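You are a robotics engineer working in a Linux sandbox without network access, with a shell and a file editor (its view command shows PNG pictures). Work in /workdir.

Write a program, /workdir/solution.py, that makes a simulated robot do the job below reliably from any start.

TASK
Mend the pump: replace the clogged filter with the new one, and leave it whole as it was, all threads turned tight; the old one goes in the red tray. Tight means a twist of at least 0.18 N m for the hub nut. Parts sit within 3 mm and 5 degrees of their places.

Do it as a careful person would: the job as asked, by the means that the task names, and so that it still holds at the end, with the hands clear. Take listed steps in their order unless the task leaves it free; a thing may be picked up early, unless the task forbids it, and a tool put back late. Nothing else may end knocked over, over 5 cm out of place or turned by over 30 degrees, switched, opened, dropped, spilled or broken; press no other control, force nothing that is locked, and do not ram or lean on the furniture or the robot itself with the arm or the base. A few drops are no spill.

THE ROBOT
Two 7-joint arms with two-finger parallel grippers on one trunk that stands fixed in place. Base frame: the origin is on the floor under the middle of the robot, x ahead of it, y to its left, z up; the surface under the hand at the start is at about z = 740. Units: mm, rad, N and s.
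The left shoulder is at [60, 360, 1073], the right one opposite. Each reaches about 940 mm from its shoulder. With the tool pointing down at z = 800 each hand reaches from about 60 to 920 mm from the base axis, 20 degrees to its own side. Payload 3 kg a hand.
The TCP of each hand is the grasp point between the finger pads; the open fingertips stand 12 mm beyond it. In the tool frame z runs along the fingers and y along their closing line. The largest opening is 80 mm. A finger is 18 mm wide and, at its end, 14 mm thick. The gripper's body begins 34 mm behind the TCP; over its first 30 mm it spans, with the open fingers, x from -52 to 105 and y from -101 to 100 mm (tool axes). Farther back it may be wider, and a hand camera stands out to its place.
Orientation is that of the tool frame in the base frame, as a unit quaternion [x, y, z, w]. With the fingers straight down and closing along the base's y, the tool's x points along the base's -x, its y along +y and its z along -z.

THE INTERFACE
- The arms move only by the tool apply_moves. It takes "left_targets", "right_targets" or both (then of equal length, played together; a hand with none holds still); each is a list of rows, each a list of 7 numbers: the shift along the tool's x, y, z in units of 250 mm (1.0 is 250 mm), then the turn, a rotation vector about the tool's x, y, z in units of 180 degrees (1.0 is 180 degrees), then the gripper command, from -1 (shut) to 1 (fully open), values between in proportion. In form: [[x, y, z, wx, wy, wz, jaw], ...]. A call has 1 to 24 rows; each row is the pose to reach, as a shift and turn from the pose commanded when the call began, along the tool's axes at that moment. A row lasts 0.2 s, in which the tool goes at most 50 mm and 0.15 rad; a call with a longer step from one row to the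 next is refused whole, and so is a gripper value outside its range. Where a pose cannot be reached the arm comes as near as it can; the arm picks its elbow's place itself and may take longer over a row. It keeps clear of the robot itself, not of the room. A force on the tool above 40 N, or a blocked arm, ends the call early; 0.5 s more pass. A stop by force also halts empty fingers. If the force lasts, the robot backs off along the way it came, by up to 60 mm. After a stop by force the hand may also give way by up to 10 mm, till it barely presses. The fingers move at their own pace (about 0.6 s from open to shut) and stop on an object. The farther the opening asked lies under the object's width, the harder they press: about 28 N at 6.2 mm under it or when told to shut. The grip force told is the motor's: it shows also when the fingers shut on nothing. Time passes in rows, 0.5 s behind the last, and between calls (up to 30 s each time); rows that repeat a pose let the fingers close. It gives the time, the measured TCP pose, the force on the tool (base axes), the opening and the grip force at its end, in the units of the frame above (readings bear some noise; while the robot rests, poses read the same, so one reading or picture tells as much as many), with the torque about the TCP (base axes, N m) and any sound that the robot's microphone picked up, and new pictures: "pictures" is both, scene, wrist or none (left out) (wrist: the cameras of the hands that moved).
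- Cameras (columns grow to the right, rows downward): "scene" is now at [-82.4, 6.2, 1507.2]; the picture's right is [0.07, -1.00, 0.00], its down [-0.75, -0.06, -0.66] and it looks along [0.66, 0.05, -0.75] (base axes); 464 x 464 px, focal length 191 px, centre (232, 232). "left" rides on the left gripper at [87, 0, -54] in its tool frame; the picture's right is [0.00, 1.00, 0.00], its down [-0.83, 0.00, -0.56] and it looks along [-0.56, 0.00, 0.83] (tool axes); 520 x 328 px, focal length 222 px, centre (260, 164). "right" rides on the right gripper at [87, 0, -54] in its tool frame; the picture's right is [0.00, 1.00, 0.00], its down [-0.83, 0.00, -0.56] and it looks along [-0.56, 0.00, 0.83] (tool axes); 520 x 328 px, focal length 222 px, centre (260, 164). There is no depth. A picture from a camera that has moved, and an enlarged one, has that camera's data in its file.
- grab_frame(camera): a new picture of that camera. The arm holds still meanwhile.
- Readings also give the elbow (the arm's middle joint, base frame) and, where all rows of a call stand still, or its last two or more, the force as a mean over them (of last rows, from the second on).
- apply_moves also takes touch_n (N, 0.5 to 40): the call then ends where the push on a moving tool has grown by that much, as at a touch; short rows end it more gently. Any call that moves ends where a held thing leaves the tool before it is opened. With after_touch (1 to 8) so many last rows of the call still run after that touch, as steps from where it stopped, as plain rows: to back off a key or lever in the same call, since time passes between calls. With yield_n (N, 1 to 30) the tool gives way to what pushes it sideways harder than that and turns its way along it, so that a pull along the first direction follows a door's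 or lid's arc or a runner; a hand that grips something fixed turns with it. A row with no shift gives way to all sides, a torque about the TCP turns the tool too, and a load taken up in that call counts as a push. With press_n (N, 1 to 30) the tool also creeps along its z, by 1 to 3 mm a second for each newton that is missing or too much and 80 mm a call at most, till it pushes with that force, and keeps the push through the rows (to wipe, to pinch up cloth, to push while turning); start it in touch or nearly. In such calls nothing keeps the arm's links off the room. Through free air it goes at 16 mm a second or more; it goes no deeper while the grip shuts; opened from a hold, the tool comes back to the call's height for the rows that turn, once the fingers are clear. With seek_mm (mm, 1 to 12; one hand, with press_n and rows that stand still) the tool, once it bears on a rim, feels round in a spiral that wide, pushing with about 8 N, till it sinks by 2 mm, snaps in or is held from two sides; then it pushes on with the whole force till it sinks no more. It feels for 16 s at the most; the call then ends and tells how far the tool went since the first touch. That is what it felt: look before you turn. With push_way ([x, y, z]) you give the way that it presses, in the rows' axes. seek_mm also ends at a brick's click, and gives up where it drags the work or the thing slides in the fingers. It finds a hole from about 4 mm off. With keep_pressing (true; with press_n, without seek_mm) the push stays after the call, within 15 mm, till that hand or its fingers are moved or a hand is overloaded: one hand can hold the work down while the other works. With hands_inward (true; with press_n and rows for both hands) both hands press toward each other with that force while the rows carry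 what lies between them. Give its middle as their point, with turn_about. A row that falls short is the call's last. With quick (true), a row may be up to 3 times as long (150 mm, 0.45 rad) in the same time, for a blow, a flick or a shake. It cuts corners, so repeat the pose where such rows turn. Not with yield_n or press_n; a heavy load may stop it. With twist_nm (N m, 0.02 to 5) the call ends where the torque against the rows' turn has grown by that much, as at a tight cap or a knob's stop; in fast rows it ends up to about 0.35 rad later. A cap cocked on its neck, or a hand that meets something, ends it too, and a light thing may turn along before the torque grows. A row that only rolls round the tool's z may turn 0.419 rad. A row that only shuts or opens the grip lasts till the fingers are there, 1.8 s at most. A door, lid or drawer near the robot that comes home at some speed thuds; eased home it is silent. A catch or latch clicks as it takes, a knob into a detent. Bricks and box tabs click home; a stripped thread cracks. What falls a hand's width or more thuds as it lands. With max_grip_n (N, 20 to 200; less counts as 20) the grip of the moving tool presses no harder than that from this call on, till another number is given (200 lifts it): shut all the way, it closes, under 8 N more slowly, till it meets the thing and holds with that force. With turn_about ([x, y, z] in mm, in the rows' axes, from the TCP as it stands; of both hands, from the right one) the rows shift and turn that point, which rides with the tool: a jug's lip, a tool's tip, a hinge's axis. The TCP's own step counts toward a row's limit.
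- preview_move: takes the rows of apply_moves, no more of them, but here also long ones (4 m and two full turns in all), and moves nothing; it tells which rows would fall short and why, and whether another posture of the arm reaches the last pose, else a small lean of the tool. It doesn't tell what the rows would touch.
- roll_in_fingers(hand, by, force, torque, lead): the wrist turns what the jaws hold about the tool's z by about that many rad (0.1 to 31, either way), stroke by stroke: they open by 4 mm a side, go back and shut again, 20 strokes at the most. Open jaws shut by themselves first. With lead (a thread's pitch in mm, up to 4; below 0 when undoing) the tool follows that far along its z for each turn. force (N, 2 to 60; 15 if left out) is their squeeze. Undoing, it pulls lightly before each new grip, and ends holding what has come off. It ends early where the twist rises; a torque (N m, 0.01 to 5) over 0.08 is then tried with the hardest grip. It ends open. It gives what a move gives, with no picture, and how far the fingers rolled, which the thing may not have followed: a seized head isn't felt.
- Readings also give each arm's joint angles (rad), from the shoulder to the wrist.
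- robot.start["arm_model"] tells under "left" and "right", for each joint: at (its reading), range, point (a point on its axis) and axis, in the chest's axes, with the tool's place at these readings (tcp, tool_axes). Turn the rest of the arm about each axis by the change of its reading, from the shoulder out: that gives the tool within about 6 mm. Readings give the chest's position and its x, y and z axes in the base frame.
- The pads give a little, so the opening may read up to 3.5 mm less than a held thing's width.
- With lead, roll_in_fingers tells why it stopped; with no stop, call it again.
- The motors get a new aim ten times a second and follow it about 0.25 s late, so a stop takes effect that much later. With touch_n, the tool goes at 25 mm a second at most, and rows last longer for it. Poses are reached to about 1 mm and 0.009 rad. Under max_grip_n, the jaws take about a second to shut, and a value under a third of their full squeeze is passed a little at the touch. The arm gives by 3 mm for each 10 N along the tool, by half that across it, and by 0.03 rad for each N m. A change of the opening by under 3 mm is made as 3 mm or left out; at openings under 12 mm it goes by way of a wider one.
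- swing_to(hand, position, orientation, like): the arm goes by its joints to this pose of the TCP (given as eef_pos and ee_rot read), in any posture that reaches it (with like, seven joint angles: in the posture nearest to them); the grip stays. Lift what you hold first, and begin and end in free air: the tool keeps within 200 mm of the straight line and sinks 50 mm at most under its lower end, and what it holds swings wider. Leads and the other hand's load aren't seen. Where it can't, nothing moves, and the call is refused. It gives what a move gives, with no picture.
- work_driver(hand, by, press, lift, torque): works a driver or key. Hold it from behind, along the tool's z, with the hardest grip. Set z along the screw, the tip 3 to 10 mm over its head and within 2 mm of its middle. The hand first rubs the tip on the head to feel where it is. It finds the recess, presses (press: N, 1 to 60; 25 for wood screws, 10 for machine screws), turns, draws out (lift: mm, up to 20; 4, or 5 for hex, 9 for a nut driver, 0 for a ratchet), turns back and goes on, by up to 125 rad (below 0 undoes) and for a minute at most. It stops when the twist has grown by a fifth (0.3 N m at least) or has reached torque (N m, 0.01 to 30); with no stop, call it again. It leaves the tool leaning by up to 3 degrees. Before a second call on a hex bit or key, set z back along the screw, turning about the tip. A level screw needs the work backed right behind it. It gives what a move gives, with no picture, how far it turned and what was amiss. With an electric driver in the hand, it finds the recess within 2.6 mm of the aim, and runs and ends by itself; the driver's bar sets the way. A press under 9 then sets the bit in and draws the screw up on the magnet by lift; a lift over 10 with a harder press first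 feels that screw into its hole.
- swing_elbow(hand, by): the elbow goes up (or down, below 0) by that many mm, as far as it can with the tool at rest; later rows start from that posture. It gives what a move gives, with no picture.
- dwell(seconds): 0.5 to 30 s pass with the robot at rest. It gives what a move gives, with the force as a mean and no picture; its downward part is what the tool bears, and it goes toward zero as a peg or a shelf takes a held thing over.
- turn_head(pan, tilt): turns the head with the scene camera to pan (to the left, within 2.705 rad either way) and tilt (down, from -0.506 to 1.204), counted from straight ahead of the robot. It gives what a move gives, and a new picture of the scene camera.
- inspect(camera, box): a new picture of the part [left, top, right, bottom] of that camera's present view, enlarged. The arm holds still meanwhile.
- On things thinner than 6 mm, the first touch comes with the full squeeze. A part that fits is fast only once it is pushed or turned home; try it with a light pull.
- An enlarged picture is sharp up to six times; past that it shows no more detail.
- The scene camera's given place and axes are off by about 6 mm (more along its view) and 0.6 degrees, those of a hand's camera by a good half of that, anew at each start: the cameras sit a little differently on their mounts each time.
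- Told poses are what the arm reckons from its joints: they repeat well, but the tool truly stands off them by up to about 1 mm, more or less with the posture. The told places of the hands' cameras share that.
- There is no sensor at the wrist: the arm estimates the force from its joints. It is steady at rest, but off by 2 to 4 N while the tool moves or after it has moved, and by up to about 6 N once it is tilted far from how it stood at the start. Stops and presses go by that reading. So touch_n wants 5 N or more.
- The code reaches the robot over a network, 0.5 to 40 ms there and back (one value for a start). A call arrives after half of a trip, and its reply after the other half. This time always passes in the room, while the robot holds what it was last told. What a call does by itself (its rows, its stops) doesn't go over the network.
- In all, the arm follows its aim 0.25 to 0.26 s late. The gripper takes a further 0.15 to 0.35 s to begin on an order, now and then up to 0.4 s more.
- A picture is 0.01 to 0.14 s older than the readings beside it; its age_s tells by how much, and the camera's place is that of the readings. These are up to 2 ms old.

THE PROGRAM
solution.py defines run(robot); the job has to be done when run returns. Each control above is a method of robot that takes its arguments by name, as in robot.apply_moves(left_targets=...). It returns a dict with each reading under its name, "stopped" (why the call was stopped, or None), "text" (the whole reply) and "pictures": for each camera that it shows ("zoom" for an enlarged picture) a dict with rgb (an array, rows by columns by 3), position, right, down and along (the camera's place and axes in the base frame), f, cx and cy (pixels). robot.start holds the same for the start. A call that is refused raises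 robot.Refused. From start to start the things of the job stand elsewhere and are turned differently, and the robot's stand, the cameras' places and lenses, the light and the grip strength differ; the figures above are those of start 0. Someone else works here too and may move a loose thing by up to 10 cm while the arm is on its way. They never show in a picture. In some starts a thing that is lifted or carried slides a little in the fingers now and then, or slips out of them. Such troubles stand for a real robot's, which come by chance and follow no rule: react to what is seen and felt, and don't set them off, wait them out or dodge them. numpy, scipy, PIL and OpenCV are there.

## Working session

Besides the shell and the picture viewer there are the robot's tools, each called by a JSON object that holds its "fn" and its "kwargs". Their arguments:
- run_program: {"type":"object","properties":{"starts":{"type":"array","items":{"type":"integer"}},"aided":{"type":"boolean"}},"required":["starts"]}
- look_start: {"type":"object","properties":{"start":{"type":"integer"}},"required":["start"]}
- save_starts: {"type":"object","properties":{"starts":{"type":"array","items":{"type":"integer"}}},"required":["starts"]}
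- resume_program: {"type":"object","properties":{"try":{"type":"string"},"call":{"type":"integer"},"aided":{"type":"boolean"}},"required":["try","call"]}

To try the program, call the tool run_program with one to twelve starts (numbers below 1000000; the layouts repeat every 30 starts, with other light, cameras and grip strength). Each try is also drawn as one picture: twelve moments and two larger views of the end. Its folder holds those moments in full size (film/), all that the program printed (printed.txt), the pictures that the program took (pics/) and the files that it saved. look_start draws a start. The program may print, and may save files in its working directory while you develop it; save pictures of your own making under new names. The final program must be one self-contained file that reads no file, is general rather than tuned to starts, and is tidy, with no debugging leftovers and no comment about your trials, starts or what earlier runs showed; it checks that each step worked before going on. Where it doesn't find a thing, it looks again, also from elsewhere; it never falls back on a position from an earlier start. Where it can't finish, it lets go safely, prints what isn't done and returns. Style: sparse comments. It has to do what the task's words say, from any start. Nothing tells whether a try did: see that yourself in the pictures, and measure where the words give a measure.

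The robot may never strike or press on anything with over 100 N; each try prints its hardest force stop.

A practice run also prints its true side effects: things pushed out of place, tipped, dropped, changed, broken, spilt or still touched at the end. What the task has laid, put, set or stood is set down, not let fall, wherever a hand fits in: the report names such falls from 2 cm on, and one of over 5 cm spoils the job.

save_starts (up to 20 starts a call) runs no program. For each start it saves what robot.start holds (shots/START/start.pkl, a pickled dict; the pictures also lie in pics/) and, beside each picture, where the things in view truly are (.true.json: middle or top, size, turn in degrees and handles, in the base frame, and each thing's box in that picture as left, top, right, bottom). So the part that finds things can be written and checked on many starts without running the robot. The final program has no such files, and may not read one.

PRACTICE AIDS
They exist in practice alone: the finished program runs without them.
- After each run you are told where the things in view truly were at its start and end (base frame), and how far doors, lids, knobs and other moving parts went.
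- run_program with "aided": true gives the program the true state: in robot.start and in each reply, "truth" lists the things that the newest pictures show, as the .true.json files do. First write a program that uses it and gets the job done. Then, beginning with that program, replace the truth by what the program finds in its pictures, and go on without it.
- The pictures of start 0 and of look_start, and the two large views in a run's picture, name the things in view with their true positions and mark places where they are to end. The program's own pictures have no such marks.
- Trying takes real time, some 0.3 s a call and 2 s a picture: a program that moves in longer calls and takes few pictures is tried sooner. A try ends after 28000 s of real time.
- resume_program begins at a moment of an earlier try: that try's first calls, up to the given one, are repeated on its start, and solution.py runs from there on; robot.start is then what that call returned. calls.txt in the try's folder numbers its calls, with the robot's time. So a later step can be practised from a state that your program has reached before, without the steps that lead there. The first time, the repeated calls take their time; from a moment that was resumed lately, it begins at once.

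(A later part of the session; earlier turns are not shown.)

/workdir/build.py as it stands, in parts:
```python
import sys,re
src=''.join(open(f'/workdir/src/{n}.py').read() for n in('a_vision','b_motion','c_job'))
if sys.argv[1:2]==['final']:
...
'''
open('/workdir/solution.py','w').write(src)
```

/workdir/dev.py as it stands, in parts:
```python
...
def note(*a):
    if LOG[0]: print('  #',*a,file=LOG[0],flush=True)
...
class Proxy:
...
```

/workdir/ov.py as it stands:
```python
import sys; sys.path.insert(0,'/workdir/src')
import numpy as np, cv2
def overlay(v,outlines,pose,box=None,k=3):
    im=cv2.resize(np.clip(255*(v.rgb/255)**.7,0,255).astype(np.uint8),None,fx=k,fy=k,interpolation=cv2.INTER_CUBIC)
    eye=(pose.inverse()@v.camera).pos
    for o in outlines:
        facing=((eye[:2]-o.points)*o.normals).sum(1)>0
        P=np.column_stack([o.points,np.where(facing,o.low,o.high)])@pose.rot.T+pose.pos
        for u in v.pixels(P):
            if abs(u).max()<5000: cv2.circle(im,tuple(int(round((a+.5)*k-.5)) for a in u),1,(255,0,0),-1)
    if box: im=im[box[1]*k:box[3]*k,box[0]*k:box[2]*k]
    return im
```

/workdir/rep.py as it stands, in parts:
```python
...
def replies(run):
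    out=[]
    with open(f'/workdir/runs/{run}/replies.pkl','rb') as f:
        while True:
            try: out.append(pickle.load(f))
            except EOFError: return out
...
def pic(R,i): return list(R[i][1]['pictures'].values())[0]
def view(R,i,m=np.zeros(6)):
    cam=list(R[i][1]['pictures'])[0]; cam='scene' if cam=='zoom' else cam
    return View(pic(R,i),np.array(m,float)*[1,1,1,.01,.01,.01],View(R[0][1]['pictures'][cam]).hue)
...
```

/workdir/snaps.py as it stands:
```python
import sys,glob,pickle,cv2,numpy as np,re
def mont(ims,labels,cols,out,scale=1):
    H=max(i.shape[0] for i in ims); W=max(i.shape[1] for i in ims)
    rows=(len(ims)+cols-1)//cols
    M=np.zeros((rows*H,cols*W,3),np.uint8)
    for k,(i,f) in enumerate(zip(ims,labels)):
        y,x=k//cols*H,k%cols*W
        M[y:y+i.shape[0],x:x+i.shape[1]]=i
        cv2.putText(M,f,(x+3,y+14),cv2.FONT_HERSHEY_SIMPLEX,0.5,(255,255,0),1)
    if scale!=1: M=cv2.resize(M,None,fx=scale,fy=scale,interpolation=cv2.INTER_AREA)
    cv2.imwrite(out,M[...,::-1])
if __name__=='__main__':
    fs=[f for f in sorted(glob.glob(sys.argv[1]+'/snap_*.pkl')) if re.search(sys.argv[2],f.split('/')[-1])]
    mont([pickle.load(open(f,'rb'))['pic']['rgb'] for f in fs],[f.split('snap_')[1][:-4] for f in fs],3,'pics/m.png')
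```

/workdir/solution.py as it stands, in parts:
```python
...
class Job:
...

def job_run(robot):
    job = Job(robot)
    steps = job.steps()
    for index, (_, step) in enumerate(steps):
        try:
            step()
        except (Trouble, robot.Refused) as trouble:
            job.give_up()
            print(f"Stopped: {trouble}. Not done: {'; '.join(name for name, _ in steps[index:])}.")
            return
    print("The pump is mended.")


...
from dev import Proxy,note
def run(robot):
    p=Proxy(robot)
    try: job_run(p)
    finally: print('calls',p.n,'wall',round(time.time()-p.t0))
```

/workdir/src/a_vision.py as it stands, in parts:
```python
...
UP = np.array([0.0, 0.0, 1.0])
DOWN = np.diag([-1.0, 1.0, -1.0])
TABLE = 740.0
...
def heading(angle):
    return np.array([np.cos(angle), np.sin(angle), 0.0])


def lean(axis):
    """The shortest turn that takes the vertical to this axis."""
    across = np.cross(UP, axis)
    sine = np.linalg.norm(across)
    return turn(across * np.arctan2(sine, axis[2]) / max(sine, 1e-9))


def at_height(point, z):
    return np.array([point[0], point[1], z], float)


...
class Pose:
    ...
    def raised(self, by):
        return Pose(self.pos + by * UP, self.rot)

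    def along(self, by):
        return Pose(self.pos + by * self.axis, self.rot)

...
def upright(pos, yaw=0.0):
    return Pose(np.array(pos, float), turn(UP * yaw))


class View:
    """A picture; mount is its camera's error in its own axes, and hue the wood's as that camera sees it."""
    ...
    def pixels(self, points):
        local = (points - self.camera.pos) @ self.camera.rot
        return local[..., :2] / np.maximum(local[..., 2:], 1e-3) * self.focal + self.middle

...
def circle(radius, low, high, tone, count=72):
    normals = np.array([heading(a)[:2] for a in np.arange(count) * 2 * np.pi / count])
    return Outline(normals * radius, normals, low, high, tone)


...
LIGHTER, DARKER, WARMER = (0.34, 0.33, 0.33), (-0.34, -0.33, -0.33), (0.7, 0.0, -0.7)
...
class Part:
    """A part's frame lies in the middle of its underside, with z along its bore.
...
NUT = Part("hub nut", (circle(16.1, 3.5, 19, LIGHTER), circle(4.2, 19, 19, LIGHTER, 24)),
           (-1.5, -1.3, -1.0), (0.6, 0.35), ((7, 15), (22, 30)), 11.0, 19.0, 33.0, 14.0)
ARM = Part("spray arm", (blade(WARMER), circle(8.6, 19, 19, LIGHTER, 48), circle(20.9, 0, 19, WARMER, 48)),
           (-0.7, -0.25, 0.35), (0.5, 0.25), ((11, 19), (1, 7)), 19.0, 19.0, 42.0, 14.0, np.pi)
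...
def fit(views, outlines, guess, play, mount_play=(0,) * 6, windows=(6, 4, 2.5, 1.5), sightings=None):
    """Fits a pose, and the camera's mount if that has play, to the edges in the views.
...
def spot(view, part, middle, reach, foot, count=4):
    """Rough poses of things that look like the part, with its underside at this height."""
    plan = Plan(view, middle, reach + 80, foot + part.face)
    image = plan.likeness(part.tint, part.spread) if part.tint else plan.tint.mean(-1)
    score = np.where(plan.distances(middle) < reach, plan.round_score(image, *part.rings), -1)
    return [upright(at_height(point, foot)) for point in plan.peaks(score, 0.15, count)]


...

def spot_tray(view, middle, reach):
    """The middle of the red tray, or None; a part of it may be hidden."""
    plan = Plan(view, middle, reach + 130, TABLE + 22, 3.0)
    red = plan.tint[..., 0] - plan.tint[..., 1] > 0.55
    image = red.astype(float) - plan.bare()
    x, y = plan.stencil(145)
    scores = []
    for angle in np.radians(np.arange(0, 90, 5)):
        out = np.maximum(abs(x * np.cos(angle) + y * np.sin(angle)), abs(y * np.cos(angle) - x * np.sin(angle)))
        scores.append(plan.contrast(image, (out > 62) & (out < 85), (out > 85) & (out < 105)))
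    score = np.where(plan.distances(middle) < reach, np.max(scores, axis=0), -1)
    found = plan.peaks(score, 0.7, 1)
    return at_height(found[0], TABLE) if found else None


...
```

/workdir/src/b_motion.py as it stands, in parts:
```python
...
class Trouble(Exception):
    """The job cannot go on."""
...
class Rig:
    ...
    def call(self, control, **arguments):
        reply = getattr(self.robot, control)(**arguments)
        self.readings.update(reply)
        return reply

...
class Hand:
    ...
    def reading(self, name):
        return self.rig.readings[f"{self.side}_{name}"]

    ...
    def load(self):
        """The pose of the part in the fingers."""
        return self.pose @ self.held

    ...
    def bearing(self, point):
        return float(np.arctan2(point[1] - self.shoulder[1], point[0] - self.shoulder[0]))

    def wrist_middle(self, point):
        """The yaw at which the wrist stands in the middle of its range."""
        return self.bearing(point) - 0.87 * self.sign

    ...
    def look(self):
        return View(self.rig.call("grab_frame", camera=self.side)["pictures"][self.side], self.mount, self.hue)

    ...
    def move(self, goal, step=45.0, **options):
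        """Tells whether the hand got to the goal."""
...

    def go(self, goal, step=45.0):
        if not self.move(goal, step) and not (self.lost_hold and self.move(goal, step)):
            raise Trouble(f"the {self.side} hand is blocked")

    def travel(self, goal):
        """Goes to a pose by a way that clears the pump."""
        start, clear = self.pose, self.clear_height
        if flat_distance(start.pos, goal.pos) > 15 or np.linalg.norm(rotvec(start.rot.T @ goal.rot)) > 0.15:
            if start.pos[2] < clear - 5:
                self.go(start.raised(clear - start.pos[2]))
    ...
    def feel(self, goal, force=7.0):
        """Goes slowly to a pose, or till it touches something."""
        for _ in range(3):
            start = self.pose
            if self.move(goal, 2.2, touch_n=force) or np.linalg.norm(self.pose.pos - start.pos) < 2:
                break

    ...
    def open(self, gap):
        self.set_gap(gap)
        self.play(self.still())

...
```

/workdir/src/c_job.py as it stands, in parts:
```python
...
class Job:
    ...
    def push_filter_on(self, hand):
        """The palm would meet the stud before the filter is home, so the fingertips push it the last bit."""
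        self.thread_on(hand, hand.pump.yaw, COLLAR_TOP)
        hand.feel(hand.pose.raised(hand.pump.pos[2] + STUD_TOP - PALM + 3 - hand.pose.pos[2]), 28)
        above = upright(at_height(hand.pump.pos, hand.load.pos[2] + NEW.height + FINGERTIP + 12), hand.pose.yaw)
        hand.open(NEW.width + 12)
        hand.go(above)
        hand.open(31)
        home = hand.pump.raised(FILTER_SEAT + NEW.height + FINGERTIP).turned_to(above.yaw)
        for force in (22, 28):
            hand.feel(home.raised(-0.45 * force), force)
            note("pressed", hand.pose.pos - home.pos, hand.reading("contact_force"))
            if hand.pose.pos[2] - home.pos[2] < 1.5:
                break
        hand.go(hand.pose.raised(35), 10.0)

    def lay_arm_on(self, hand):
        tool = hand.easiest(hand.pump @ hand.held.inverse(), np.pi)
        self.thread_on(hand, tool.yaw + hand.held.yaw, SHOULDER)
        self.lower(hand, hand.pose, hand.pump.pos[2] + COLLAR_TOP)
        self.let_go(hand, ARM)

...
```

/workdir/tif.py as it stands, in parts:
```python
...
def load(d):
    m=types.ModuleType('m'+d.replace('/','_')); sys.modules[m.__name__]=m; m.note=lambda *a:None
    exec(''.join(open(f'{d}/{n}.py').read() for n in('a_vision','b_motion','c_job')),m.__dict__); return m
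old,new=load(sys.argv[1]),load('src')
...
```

```bash
cd /workdir; for r in runs/019_* runs/020_*; do echo -n "$(basename $r): "; grep -E "push_filter_on>(feel l .*22\}|go l 5|feel l .*28\})" $r/log.txt | tail -n +2 | sed -E 's/.*>(feel|go) l ([0-9]+) .*, ([0-9.]+)\] q3.* F \[.*, ([-0-9.]+)\] Tz.* g [0-9.]+ ?(stopped in row ([0-9]+).*tool (ch|pa).*)?/\1\2 z\3 F\4 \7\6;/' | tr '\n' ' '; echo; done; python3 - <<'E'
import pickle
f=open('/workdir/runs/020_start24/replies.pkl','rb')
for i in range(157):
    n,r=pickle.load(f)
    if i>=154: print(i,[l for l in r['text'].split('\n') if not l.startswith(('right','chest','head','truth'))][:14])
E
```

```text
019_start11: feel9 z837.2 F-0.2 ch9; feel4 z837.3 F0.4 ch4; go5 z872.0 F1.7 ; 
019_start13: feel9 z838.1 F1.9 ch9; feel4 z838.4 F-0.4 ch4; go5 z871.6 F-1.1 ; 
019_start14: feel9 z837.4 F0.3 pa8; feel4 z837.9 F0.3 ch4; go5 z872.2 F0.4 ; 
019_start15: feel9 z837.3 F1.6 ch9; feel4 z837.4 F-1.3 ch4; go5 z872.1 F-1.9 ; 
019_start16: feel9 z837.3 F20.1 ; go5 z862.0 F0.3 ; 
019_start17: feel9 z836.8 F20.5 ; go5 z861.1 F0.8 ; 
020_start18: feel15 z837.4 F1.8 ch15; feel6 z837.5 F2.4 ch6; go5 z872.0 F0.2 ; 
020_start19: feel16 z837.7 F-0.5 ch16; feel6 z837.4 F3.7 ch6; go5 z871.5 F-0.1 ; 
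020_start20: feel15 z837.0 F5.9 ch15; feel6 z836.9 F3.3 ch6; go5 z871.5 F0.0 ; 
020_start21: 
020_start22: feel16 z837.3 F-0.3 ch16; feel6 z837.3 F1.9 ch6; go5 z871.8 F-0.7 ; 
020_start23: feel14 z837.1 F19.3 ; go5 z862.3 F1.2 ; 
020_start24: feel16 z837.3 F2.7 ch16; feel6 z837.3 F2.4 ch6; go5 z837.4 F0.4 pa2; 
020_start25: feel15 z836.9 F19.0 ; go5 z861.4 F-0.6 ; 
020_start26: feel15 z837.2 F1.6 ch15; feel6 z837.2 F2.3 ch6; go5 z837.5 F-0.1 pa2; 
020_start27: feel15 z837.0 F0.5 ch15; feel6 z836.9 F19.0 ; go5 z862.0 F-1.3 ; 
020_start28: feel16 z837.2 F-0.2 ch16; feel6 z837.4 F1.1 ch6; go5 z871.9 F0.1 ; 
020_start29: feel16 z837.3 F18.3 ; go5 z862.0 F-1.7 ; 
154 ['time_s: 240.6', 'left_eef_pos: [576.5, 63.6, 837.3]', 'left_ee_rot: [0.575, 0.818, 0.001, 0.0]', 'left_contact_force: [-1.2, 0.6, 2.7]', 'left_wrist_torque: [-0.11, 0.01, -0.1]', 'left_finger_gap: 30.7', 'left_grip_force: 0.2', 'left_joint angles: [0.105, 0.536, 0.419, 2.035, -0.358, 0.641, -0.464]', 'left_elbow: [282.0, 303.0, 1305.9]', "left joints allow a turn about the tool's z of: [3.491, -3.316]", "stopped in row 16 (left hand): the force on the tool changed by as much as was asked; the commanded pose now lies on the row's line, as far along as the tool got"]
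155 ['time_s: 242.3', 'left_eef_pos: [576.4, 63.7, 837.3]', 'left_ee_rot: [0.575, 0.818, 0.002, -0.001]', 'left_contact_force: [-3.1, 0.9, 2.4]', 'left_wrist_torque: [-0.11, -0.03, -0.01]', 'left_finger_gap: 30.8', 'left_grip_force: 0.9', 'left_joint angles: [0.105, 0.536, 0.417, 2.035, -0.358, 0.642, -0.464]', 'left_elbow: [282.0, 303.0, 1305.9]', "left joints allow a turn about the tool's z of: [3.491, -3.316]", "stopped in row 6 (left hand): the force on the tool changed by as much as was asked; the commanded pose now lies on the row's line, as far along as the tool got"]
156 ['time_s: 243.1', 'left_eef_pos: [576.3, 63.6, 837.4]', 'left_ee_rot: [0.575, 0.818, 0.001, 0.0]', 'left_contact_force: [0.6, -0.5, 0.4]', 'left_wrist_torque: [0.0, 0.03, -0.11]', 'left_finger_gap: 30.7', 'left_grip_force: 0.0', 'left_joint angles: [0.105, 0.534, 0.417, 2.037, -0.358, 0.641, -0.464]', 'left_elbow: [281.0, 303.1, 1306.1]', "left joints allow a turn about the tool's z of: [3.491, -3.316]", 'stops so far: 1, the hardest at 40 N', 'stopped in row 2 (left hand): the force on the tool passed its limit at 40 N (the readings are from after the stop); the commanded pose is now the measured one']
```

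```bash
cd /workdir; cat rep.py; python3 - <<'E'
import pickle,numpy as np
from PIL import Image
f=open('runs/020_start21/replies.pkl','rb'); ims=[]
for i in range(85):
    nm,r=pickle.load(f)
    if i in(74,76,79,81,83): ims.append(r['pictures']['right']['rgb'])
    if i==77: z=r['pictures']['zoom']['rgb']; print(z.shape)
    if i==76: print([t for t in r['truth'] if 'nut' in t['name']])
ims.append(np.array(Image.fromarray(z).resize((520,328))))
Image.fromarray(np.vstack([np.hstack(ims[k:k+2]) for k in(0,2,4)])).save('pics/m.png')
E
```

```text
import pickle,sys,numpy as np
def replies(run):
    out=[]
    with open(f'/workdir/runs/{run}/replies.pkl','rb') as f:
        while True:
            try: out.append(pickle.load(f))
            except EOFError: return out
sys.path.insert(0,'/workdir/src')
import a_vision
a_vision.note=lambda *a: None
from a_vision import *
from ov import overlay
from snaps import mont
np.set_printoptions(precision=2,suppress=True,linewidth=170)
def pic(R,i): return list(R[i][1]['pictures'].values())[0]
def view(R,i,m=np.zeros(6)):
    cam=list(R[i][1]['pictures'])[0]; cam='scene' if cam=='zoom' else cam
    return View(pic(R,i),np.array(m,float)*[1,1,1,.01,.01,.01],View(R[0][1]['pictures'][cam]).hue)
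def tool(R,i,h): r=R[i][1]; return Pose(np.array(r[h+'_eef_pos'],float),Rotation.from_quat(r[h+'_ee_rot']).as_matrix()@DOWN)
[{'name': 'hub nut', 'centre': [510.0, 130.0, 755.0], 'size': [33.0, 33.0, 19.0], 'yaw': 19.0, 'tilt': 90, 'foot_top_z': [734.0, 777.0]}]
(464, 464, 3)
```

View /workdir/pics/m.png

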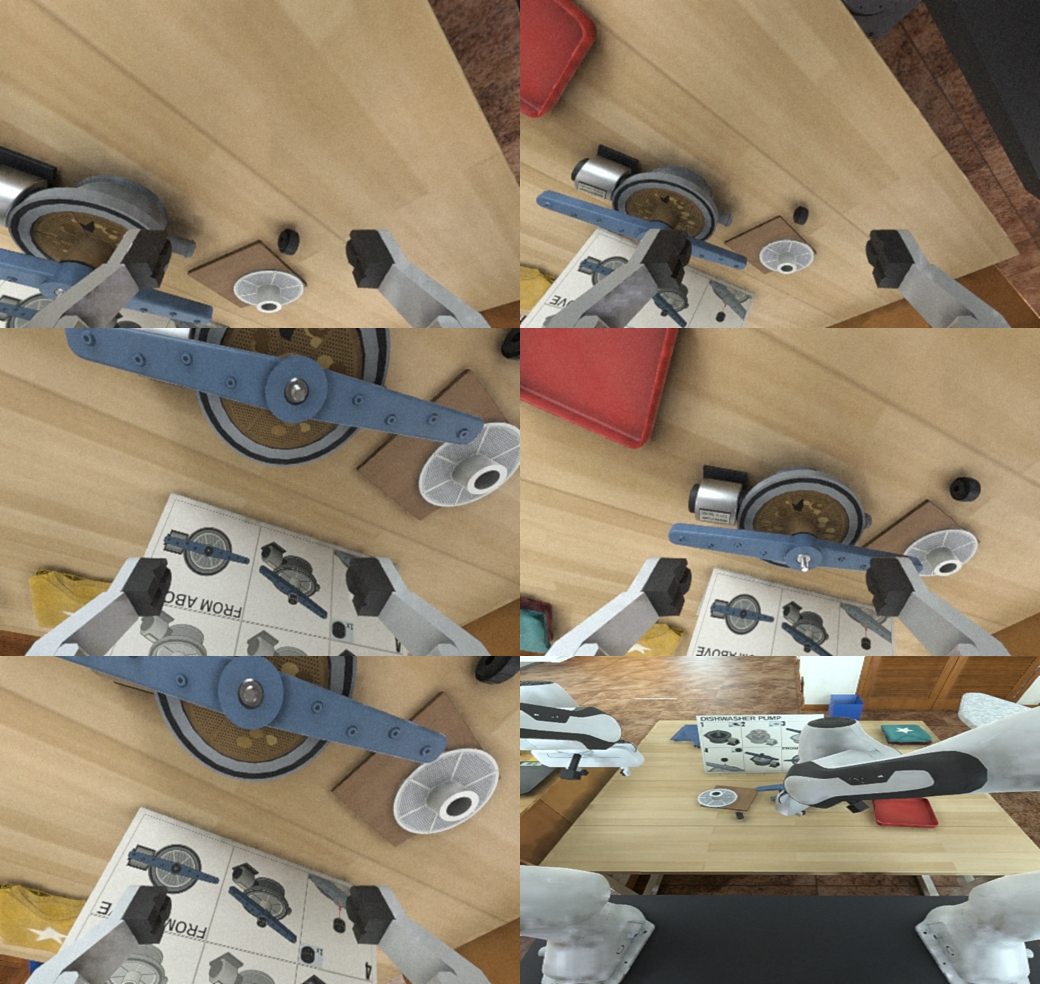

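```bash
cd /workdir; cp solution.py keep/solution_020.py; cat > mkexp.py <<'E'
# python3 mkexp.py exp.py : solution.py = src + an experiment's exp(job, robot)
import sys
src=''.join(open(f'/workdir/src/{n}.py').read() for n in('a_vision','b_motion','c_job'))
src=src.replace('def run(robot):','def job_run(robot):')+'\n\n'+open(sys.argv[1]).read()+'''

import sys,time,pickle; sys.path.insert(0,'/workdir')
from dev import Proxy,note
def run(robot):
    p=Proxy(robot)
    first=pickle.load(open('/workdir/runs/'+ORIGIN+'/replies.pkl','rb'))[1]
    p.start={**first,**p.start,'pictures':first['pictures']}
    try: exp(Job(p),p)
    finally: print('calls',p.n,'wall',round(time.time()-p.t0))
'''
open('/workdir/solution.py','w').write(src)
E
grep -E "# (measure|blades)" runs/020_start21/log.txt; grep -n -E "^ *7[0-3]\b" runs/020_start21/calls.txt | cut -c1-120; head -n 3 runs/020_start21/calls.txt | cut -c1-200
```

```text
  # measure 5 [634.59 -62.14 800.99] [ 1.38  1.85  4.29  0.31 -0.34  0.14] [0.76 0.73]
  # blades -76.68399472614138
70:70 121.0 s apply_moves
71:71 125.3 s apply_moves
72:72 126.7 s apply_moves
73:73 128.2 s apply_moves
1 2.0 s apply_moves
2 3.8 s apply_moves
3 4.8 s turn_head
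```

```bash
cd /workdir; cat > e1.py <<'E'
ORIGIN='020_start21'
def exp(job,robot):
    h=job.right; h.pump=upright((634.59,-62.14,800.99),np.radians(-76.7)); h.mount=np.array([1.38,1.85,4.29,.0031,-.0034,.0014])
    n=np.array([510.,130.,755.])
    for k in range(8):
        yaw=h.wrist_middle(n)+(k-3.5)*np.pi/4*.9
        h.travel(upright(n+UP*135,yaw)); h.look()
    h.travel(upright(n+UP*135,h.bearing(n)))
    for k in (0,1):
        h.travel(upright(n+UP*65,h.bearing(n)+k*.6)); h.look()
        h.rig.call('inspect',camera='right',box=[200,100,320,220])
E
python3 mkexp.py e1.py
```

```text
(no output)
```

{"fn": "resume_program", "kwargs": {"try": "020_start21", "call": 72, "aided": true}}

```text
start 21: the program ran to its end; ended at 157 s after 26 calls; force stops 0; side effects: none; picture: runs/021_start21/film.png
truly, at the start (base frame, mm): dishwasher pump middle [639.0, -81.0, 801.0], turned -77.0 degrees; new filter middle [628.0, 212.0, 763.0], turned 154.0 degrees; blue spray arm middle [635.0, -63.0, 838.0], turned -77.0 degrees; hub nut middle [635.0, -63.0, 857.0], turned -77.0 degrees; clogged filter middle [635.0, -63.0, 809.0], turned -77.0 degrees; dwp scrap top [541.0, -353.0, 744.0], turned -95.0 degrees; spare part board middle [636.0, 171.0, 744.0], turned -101.0 degrees; red tray middle [541.0, -353.0, 752.0], turned -95.0 degrees
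truly, at the end (base frame, mm): dishwasher pump middle [639.0, -81.0, 801.0], turned -77.0 degrees; new filter middle [628.0, 212.0, 763.0], turned 154.0 degrees; blue spray arm middle [635.0, -62.0, 838.0], turned -77.0 degrees; hub nut middle [510.0, 130.0, 755.0], turned 19.0 degrees; clogged filter middle [635.0, -62.0, 810.0], turned -77.0 degrees; dwp scrap top [541.0, -353.0, 744.0], turned -95.0 degrees; spare part board middle [636.0, 171.0, 744.0], turned -101.0 degrees; kitchen scale middle [620.0, 755.0, 889.0], turned 90.0 degrees; pump leaflet middle [927.0, 78.0, 873.0], turned -88.0 degrees
calls 26 wall 30
```

```bash
cd /workdir; python3 - <<'E'
from rep import *
from PIL import Image
R=replies('021_start21'); ims=[]
for i,(n,r) in enumerate(R):
    if n=='grab_frame':
        v=view(R,i,[1.38,1.85,4.29,.31,-.34,.14]) if 0 else View(pic(R,i),np.array([1.38,1.85,4.29,.0031,-.0034,.0014]),np.zeros(3))
        u=v.pixels(np.array([510,130,755.])); s=30*v.focal/np.linalg.norm(v.camera.pos-[510,130,755])
        im=Image.fromarray(pic(R,i)['rgb']).crop((int(u[0]-s),int(u[1]-s),int(u[0]+s),int(u[1]+s))).resize((240,240),Image.BICUBIC)
        ims.append((255*(np.array(im)/255.)**.55).astype(np.uint8))
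    if n=='inspect':
        ims.append((255*(np.array(Image.fromarray(pic(R,i)['rgb']).resize((240,240)))/255.)**.55).astype(np.uint8))
R=replies('020_start20')
for l in open('runs/020_start20/log.txt'):
    if 'grab_frame right' in l and ('fit_nut>pick>look' in l or 'remove_nut>park>look' in l or 'pick>grip>look' in l):
        i=int(l.split()[0]); t=[t for t in R[i][1]['truth'] if t['name']=='hub nut']
        if not t: continue
        v=View(pic(R,i),np.zeros(6),np.zeros(3)); c=np.array(t[0]['centre']); u=v.pixels(c); s=30*v.focal/np.linalg.norm(v.camera.pos-c)
        if np.linalg.norm(v.camera.pos-c)<200:
            im=Image.fromarray(pic(R,i)['rgb']).crop((int(u[0]-s),int(u[1]-s),int(u[0]+s),int(u[1]+s))).resize((240,240),Image.BICUBIC); ims.append((255*(np.array(im)/255.)**.55).astype(np.uint8))
while len(ims)%4: ims.append(ims[0]*0)
Image.fromarray(np.vstack([np.hstack(ims[k:k+4]) for k in range(0,len(ims),4)])).save('pics/m.png')
E
```

```text
(no output)
```

View /workdir/pics/m.png

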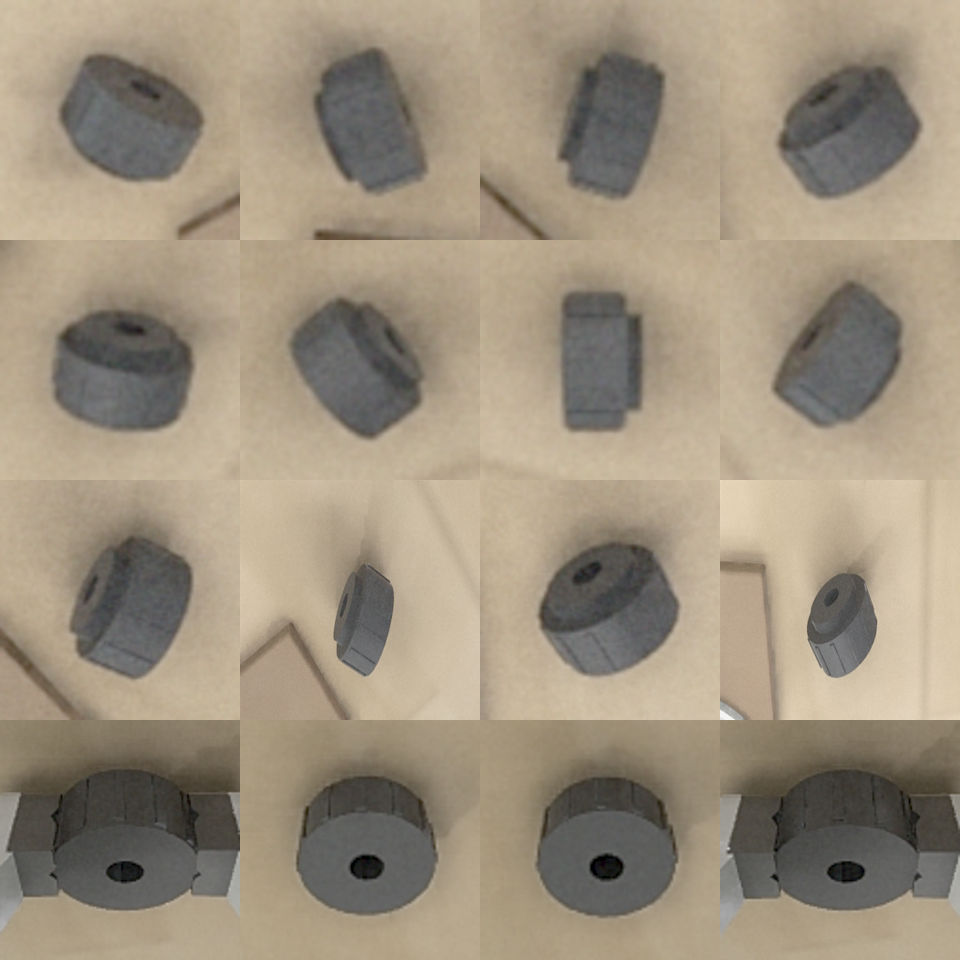

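```bash
cd /workdir; python3 - <<'E'
p='src/b_motion.py'; s=open(p).read()
s=s.replace('''    def go(self, goal, step=45.0):
        if not self.move(goal, step) and not (self.lost_hold and self.move(goal, step)):
            raise Trouble(f"the {self.side} hand is blocked")
''','''    def go(self, goal, step=45.0):
        """A stop before the hand has left its place, or for a lost hold, is worth one more try."""
        start = self.pose
        if self.move(goal, step):
            return
        harmless = self.lost_hold or np.linalg.norm(self.pose.pos - start.pos) < 2
        if not (harmless and self.move(goal, step)):
            raise Trouble(f"the {self.side} hand is blocked")
''')
open(p,'w').write(s)
p='src/c_job.py'; s=open(p).read()
a=s.index("        for force in (22, 28):"); b=s.index("    def lay_arm_on")
s=s[:a]+'''        # The arm's give turns the depth asked into a push of about 2 N for each mm.
        for depth in (6, 12):
            hand.feel(home.raised(-depth), 32)
            note("pressed", hand.pose.pos - home.pos, hand.reading("contact_force"))
            missing = hand.pose.pos[2] - home.pos[2]
            hand.go(hand.pose.raised(30), 6.0)
            if missing < 1.5:
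                break

'''+s[b:]
open(p,'w').write(s)
p='src/a_vision.py'; s=open(p).read()
s=s.replace('''def spot_tray(view''','''def lies_of_nut(view, foot):
    """Yields, for each way that a nut might lie on this spot, how well the view bears it out and the pose."""
    eye = view.camera.pos - foot
    for axis in [UP] + [heading(np.arctan2(eye[1], eye[0]) + aside) for aside in (-0.5, -0.17, 0.17, 0.5)]:
        rise = NUT.height / 2 if axis is UP else NUT.width / 2
        middle = foot + eye * (rise - NUT.face) / (eye[2] - NUT.face) + NUT.face * UP
        for outlines in (NUT.outlines, UPENDED_NUT):
            guess = Pose(middle, lean(axis)).along(-NUT.height / 2)
            pose, _, shares = fit([view], outlines, guess, (3, 3, 3, 0.1, 0.1, 0))
            yield shares, pose if outlines is NUT.outlines else pose @ Pose(NUT.height * UP, DOWN)


def spot_tray(view''')
s=s.replace('''ARM = Part("spray arm"''','''UPENDED_NUT = (circle(16.1, 0, 15.5, LIGHTER), NUT.outlines[1])
ARM = Part("spray arm"''')
open(p,'w').write(s)
E
cat > e1.py <<'E'
ORIGIN='020_start21'
def views(h,n,rolls):
    for roll in rolls:
        yaw=h.bearing(n)+roll
        h.travel(upright(at_height(n-90*heading(yaw),h.clear_height),yaw)); v=h.look(); u=v.pixels(n)
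        h.rig.call('inspect',camera='right',box=[int(c) for c in(*(u-40),*(u+40))])
def exp(job,robot):
    h=job.right; h.pump=upright((634.59,-62.14,800.99),np.radians(-76.7)); h.mount=np.array([1.38,1.85,4.29,.0031,-.0034,.0014])
    n=np.array([510.,130.,755.])
    views(h,n,np.arange(-3,5)*.52)
E
python3 mkexp.py e1.py
```

```text
(no output)
```

{"fn": "resume_program", "kwargs": {"try": "020_start21", "call": 72, "aided": true}}

```text
start 21: the program ran to its end; ended at 142 s after 24 calls; force stops 0; side effects: none; picture: runs/022_start21/film.png
truly, at the start (base frame, mm): dishwasher pump middle [639.0, -81.0, 801.0], turned -77.0 degrees; new filter middle [628.0, 212.0, 763.0], turned 154.0 degrees; blue spray arm middle [635.0, -63.0, 838.0], turned -77.0 degrees; hub nut middle [635.0, -63.0, 857.0], turned -77.0 degrees; clogged filter middle [635.0, -63.0, 809.0], turned -77.0 degrees; dwp scrap top [541.0, -353.0, 744.0], turned -95.0 degrees; spare part board middle [636.0, 171.0, 744.0], turned -101.0 degrees; red tray middle [541.0, -353.0, 752.0], turned -95.0 degrees
truly, at the end (base frame, mm): dishwasher pump middle [639.0, -81.0, 801.0], turned -77.0 degrees; new filter middle [628.0, 212.0, 763.0], turned 154.0 degrees; blue spray arm middle [635.0, -62.0, 838.0], turned -77.0 degrees; hub nut middle [510.0, 130.0, 755.0], turned 19.0 degrees; clogged filter middle [635.0, -62.0, 810.0], turned -77.0 degrees; dwp scrap top [541.0, -353.0, 744.0], turned -95.0 degrees; spare part board middle [636.0, 171.0, 744.0], turned -101.0 degrees; pump leaflet middle [927.0, 78.0, 873.0], turned -88.0 degrees; kitchen scale middle [620.0, 755.0, 889.0], turned 90.0 degrees
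calls 24 wall 20
```

```bash
cd /workdir; cat > tn.py <<'E'
import sys,time
from rep import *
from PIL import Image
R=replies(sys.argv[1]); ims=[]; M=np.array([1.38,1.85,4.29,.0031,-.0034,.0014]); hue=View(R[0][1]['pictures']['right']).hue
for i,(n,r) in enumerate(R):
    if n=='inspect' and R[i-1][0]=='grab_frame':
        t=[t for t in R[i-1][1]['truth'] if t['name']=='hub nut'][0]; c=np.array(t['centre'])
        w=View(pic(R,i-1),M,hue); v=View(pic(R,i),M,hue)
        b=spot(w,NUT,c,40,TABLE,1)
        if not b: print(i,'no blob'); continue
        t0=time.time(); L=sorted(lies_of_nut(v,b[0].pos),key=lambda e:-e[0].sum())
        print(i,'tilt',t['tilt'],'blob',b[0].pos-c,*[f"| {s} {p.along(9.5).pos-c} t{np.degrees(p.tilt):.0f} a{np.degrees(np.arctan2(p.axis[1],p.axis[0])):.0f}" for s,p in (L[0],next(e for e in L if e[1].axis@L[0][1].axis<.8))])
        ims.append((255*(np.array(Image.fromarray(pic(R,i)['rgb']).resize((240,240)))/255.)**.55).astype(np.uint8))
print(pic(R,i)['rgb'].shape,time.time()-t0)
while len(ims)%4: ims.append(ims[0]*0)
Image.fromarray(np.vstack([np.hstack(ims[k:k+4]) for k in range(0,len(ims),4)])).save('pics/m.png')
E
python3 tn.py 022_start21
```

```text
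Traceback (most recent call last):
  File "/workdir/tn.py", line 4, in <module>
    R=replies(sys.argv[1]); ims=[]; M=np.array([1.38,1.85,4.29,.0031,-.0034,.0014]); hue=View(R[0][1]['pictures']['right']).hue
                                                                                              ~~~~~~~~~~~~~~~~~~~^^^^^^^^^
KeyError: 'right'
```

View /workdir/pics/m.png

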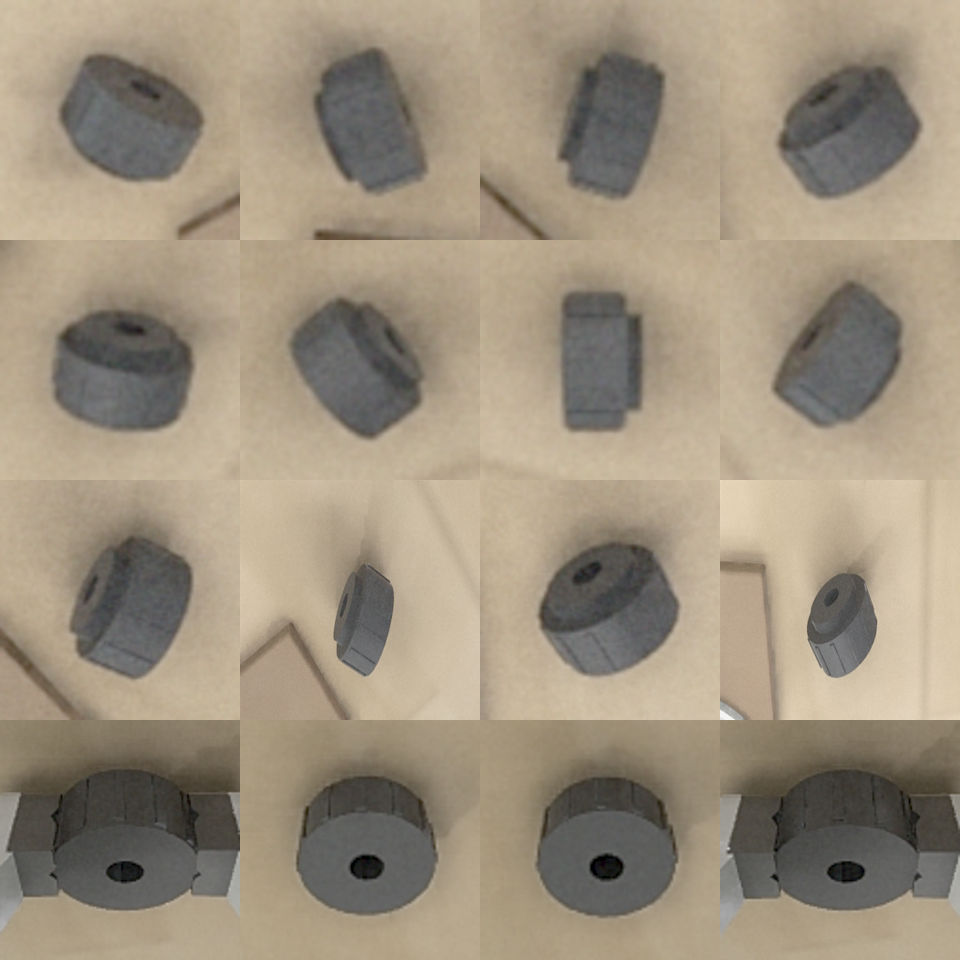

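```bash
cd /workdir; sed -i "s/hue=View(R\[0\]\[1\]/hue=View(replies('020_start21')[0][1]/" tn.py; python3 tn.py 022_start21
```

```text
3 tilt 90 blob [  4.  -4. -15.] | [0.93 0.88] [-0.11  0.94  0.37] t90 a109 | [0.43 0.54] [-0.88  3.11  1.37] t97 a-66
6 tilt 90 blob [  4.   0. -15.] | [0.44 0.21] [ 5.57  1.2  -4.46] t177 a-11 | [0.35 0.25] [-0.58  3.01  1.19] t91 a157
9 tilt 90 blob [  2.   2. -15.] | [0.28 0.25] [-2.95  1.62  2.61] t88 a167 | [0.26 0.25] [ 3.79  5.16 -4.47] t179 a-115
12 tilt 90 blob [  2.   6. -15.] | [0.33 0.38] [-2.69  3.33  1.93] t88 a-103 | [0.32 0.33] [-2.21  1.67  0.89] t92 a58
15 tilt 90 blob [  0.  10. -15.] | [0.85 0.96] [-0.22  0.33  0.39] t90 a109 | [0.92 0.04] [-1.28  3.07  0.85] t89 a-73
18 tilt 90 blob [ -4.   8. -15.] | [0.99 1.  ] [ 0.2  -0.39  0.83] t90 a108 | [0.99 0.12] [-0.66  2.4   1.42] t90 a-74
21 tilt 90 blob [ -4.   6. -15.] | [0.88 1.  ] [ 0.88 -0.11  0.79] t90 a108 | [0.97 0.12] [0.4  2.51 1.66] t90 a-72
24 tilt 90 blob [ -6.   2. -15.] | [0.47 0.21] [-0.63  1.96  1.17] t91 a-23 | [0.46 0.21] [-6.08  4.45 -4.12] t177 a-156
(328, 520, 3) 0.1431267261505127
```

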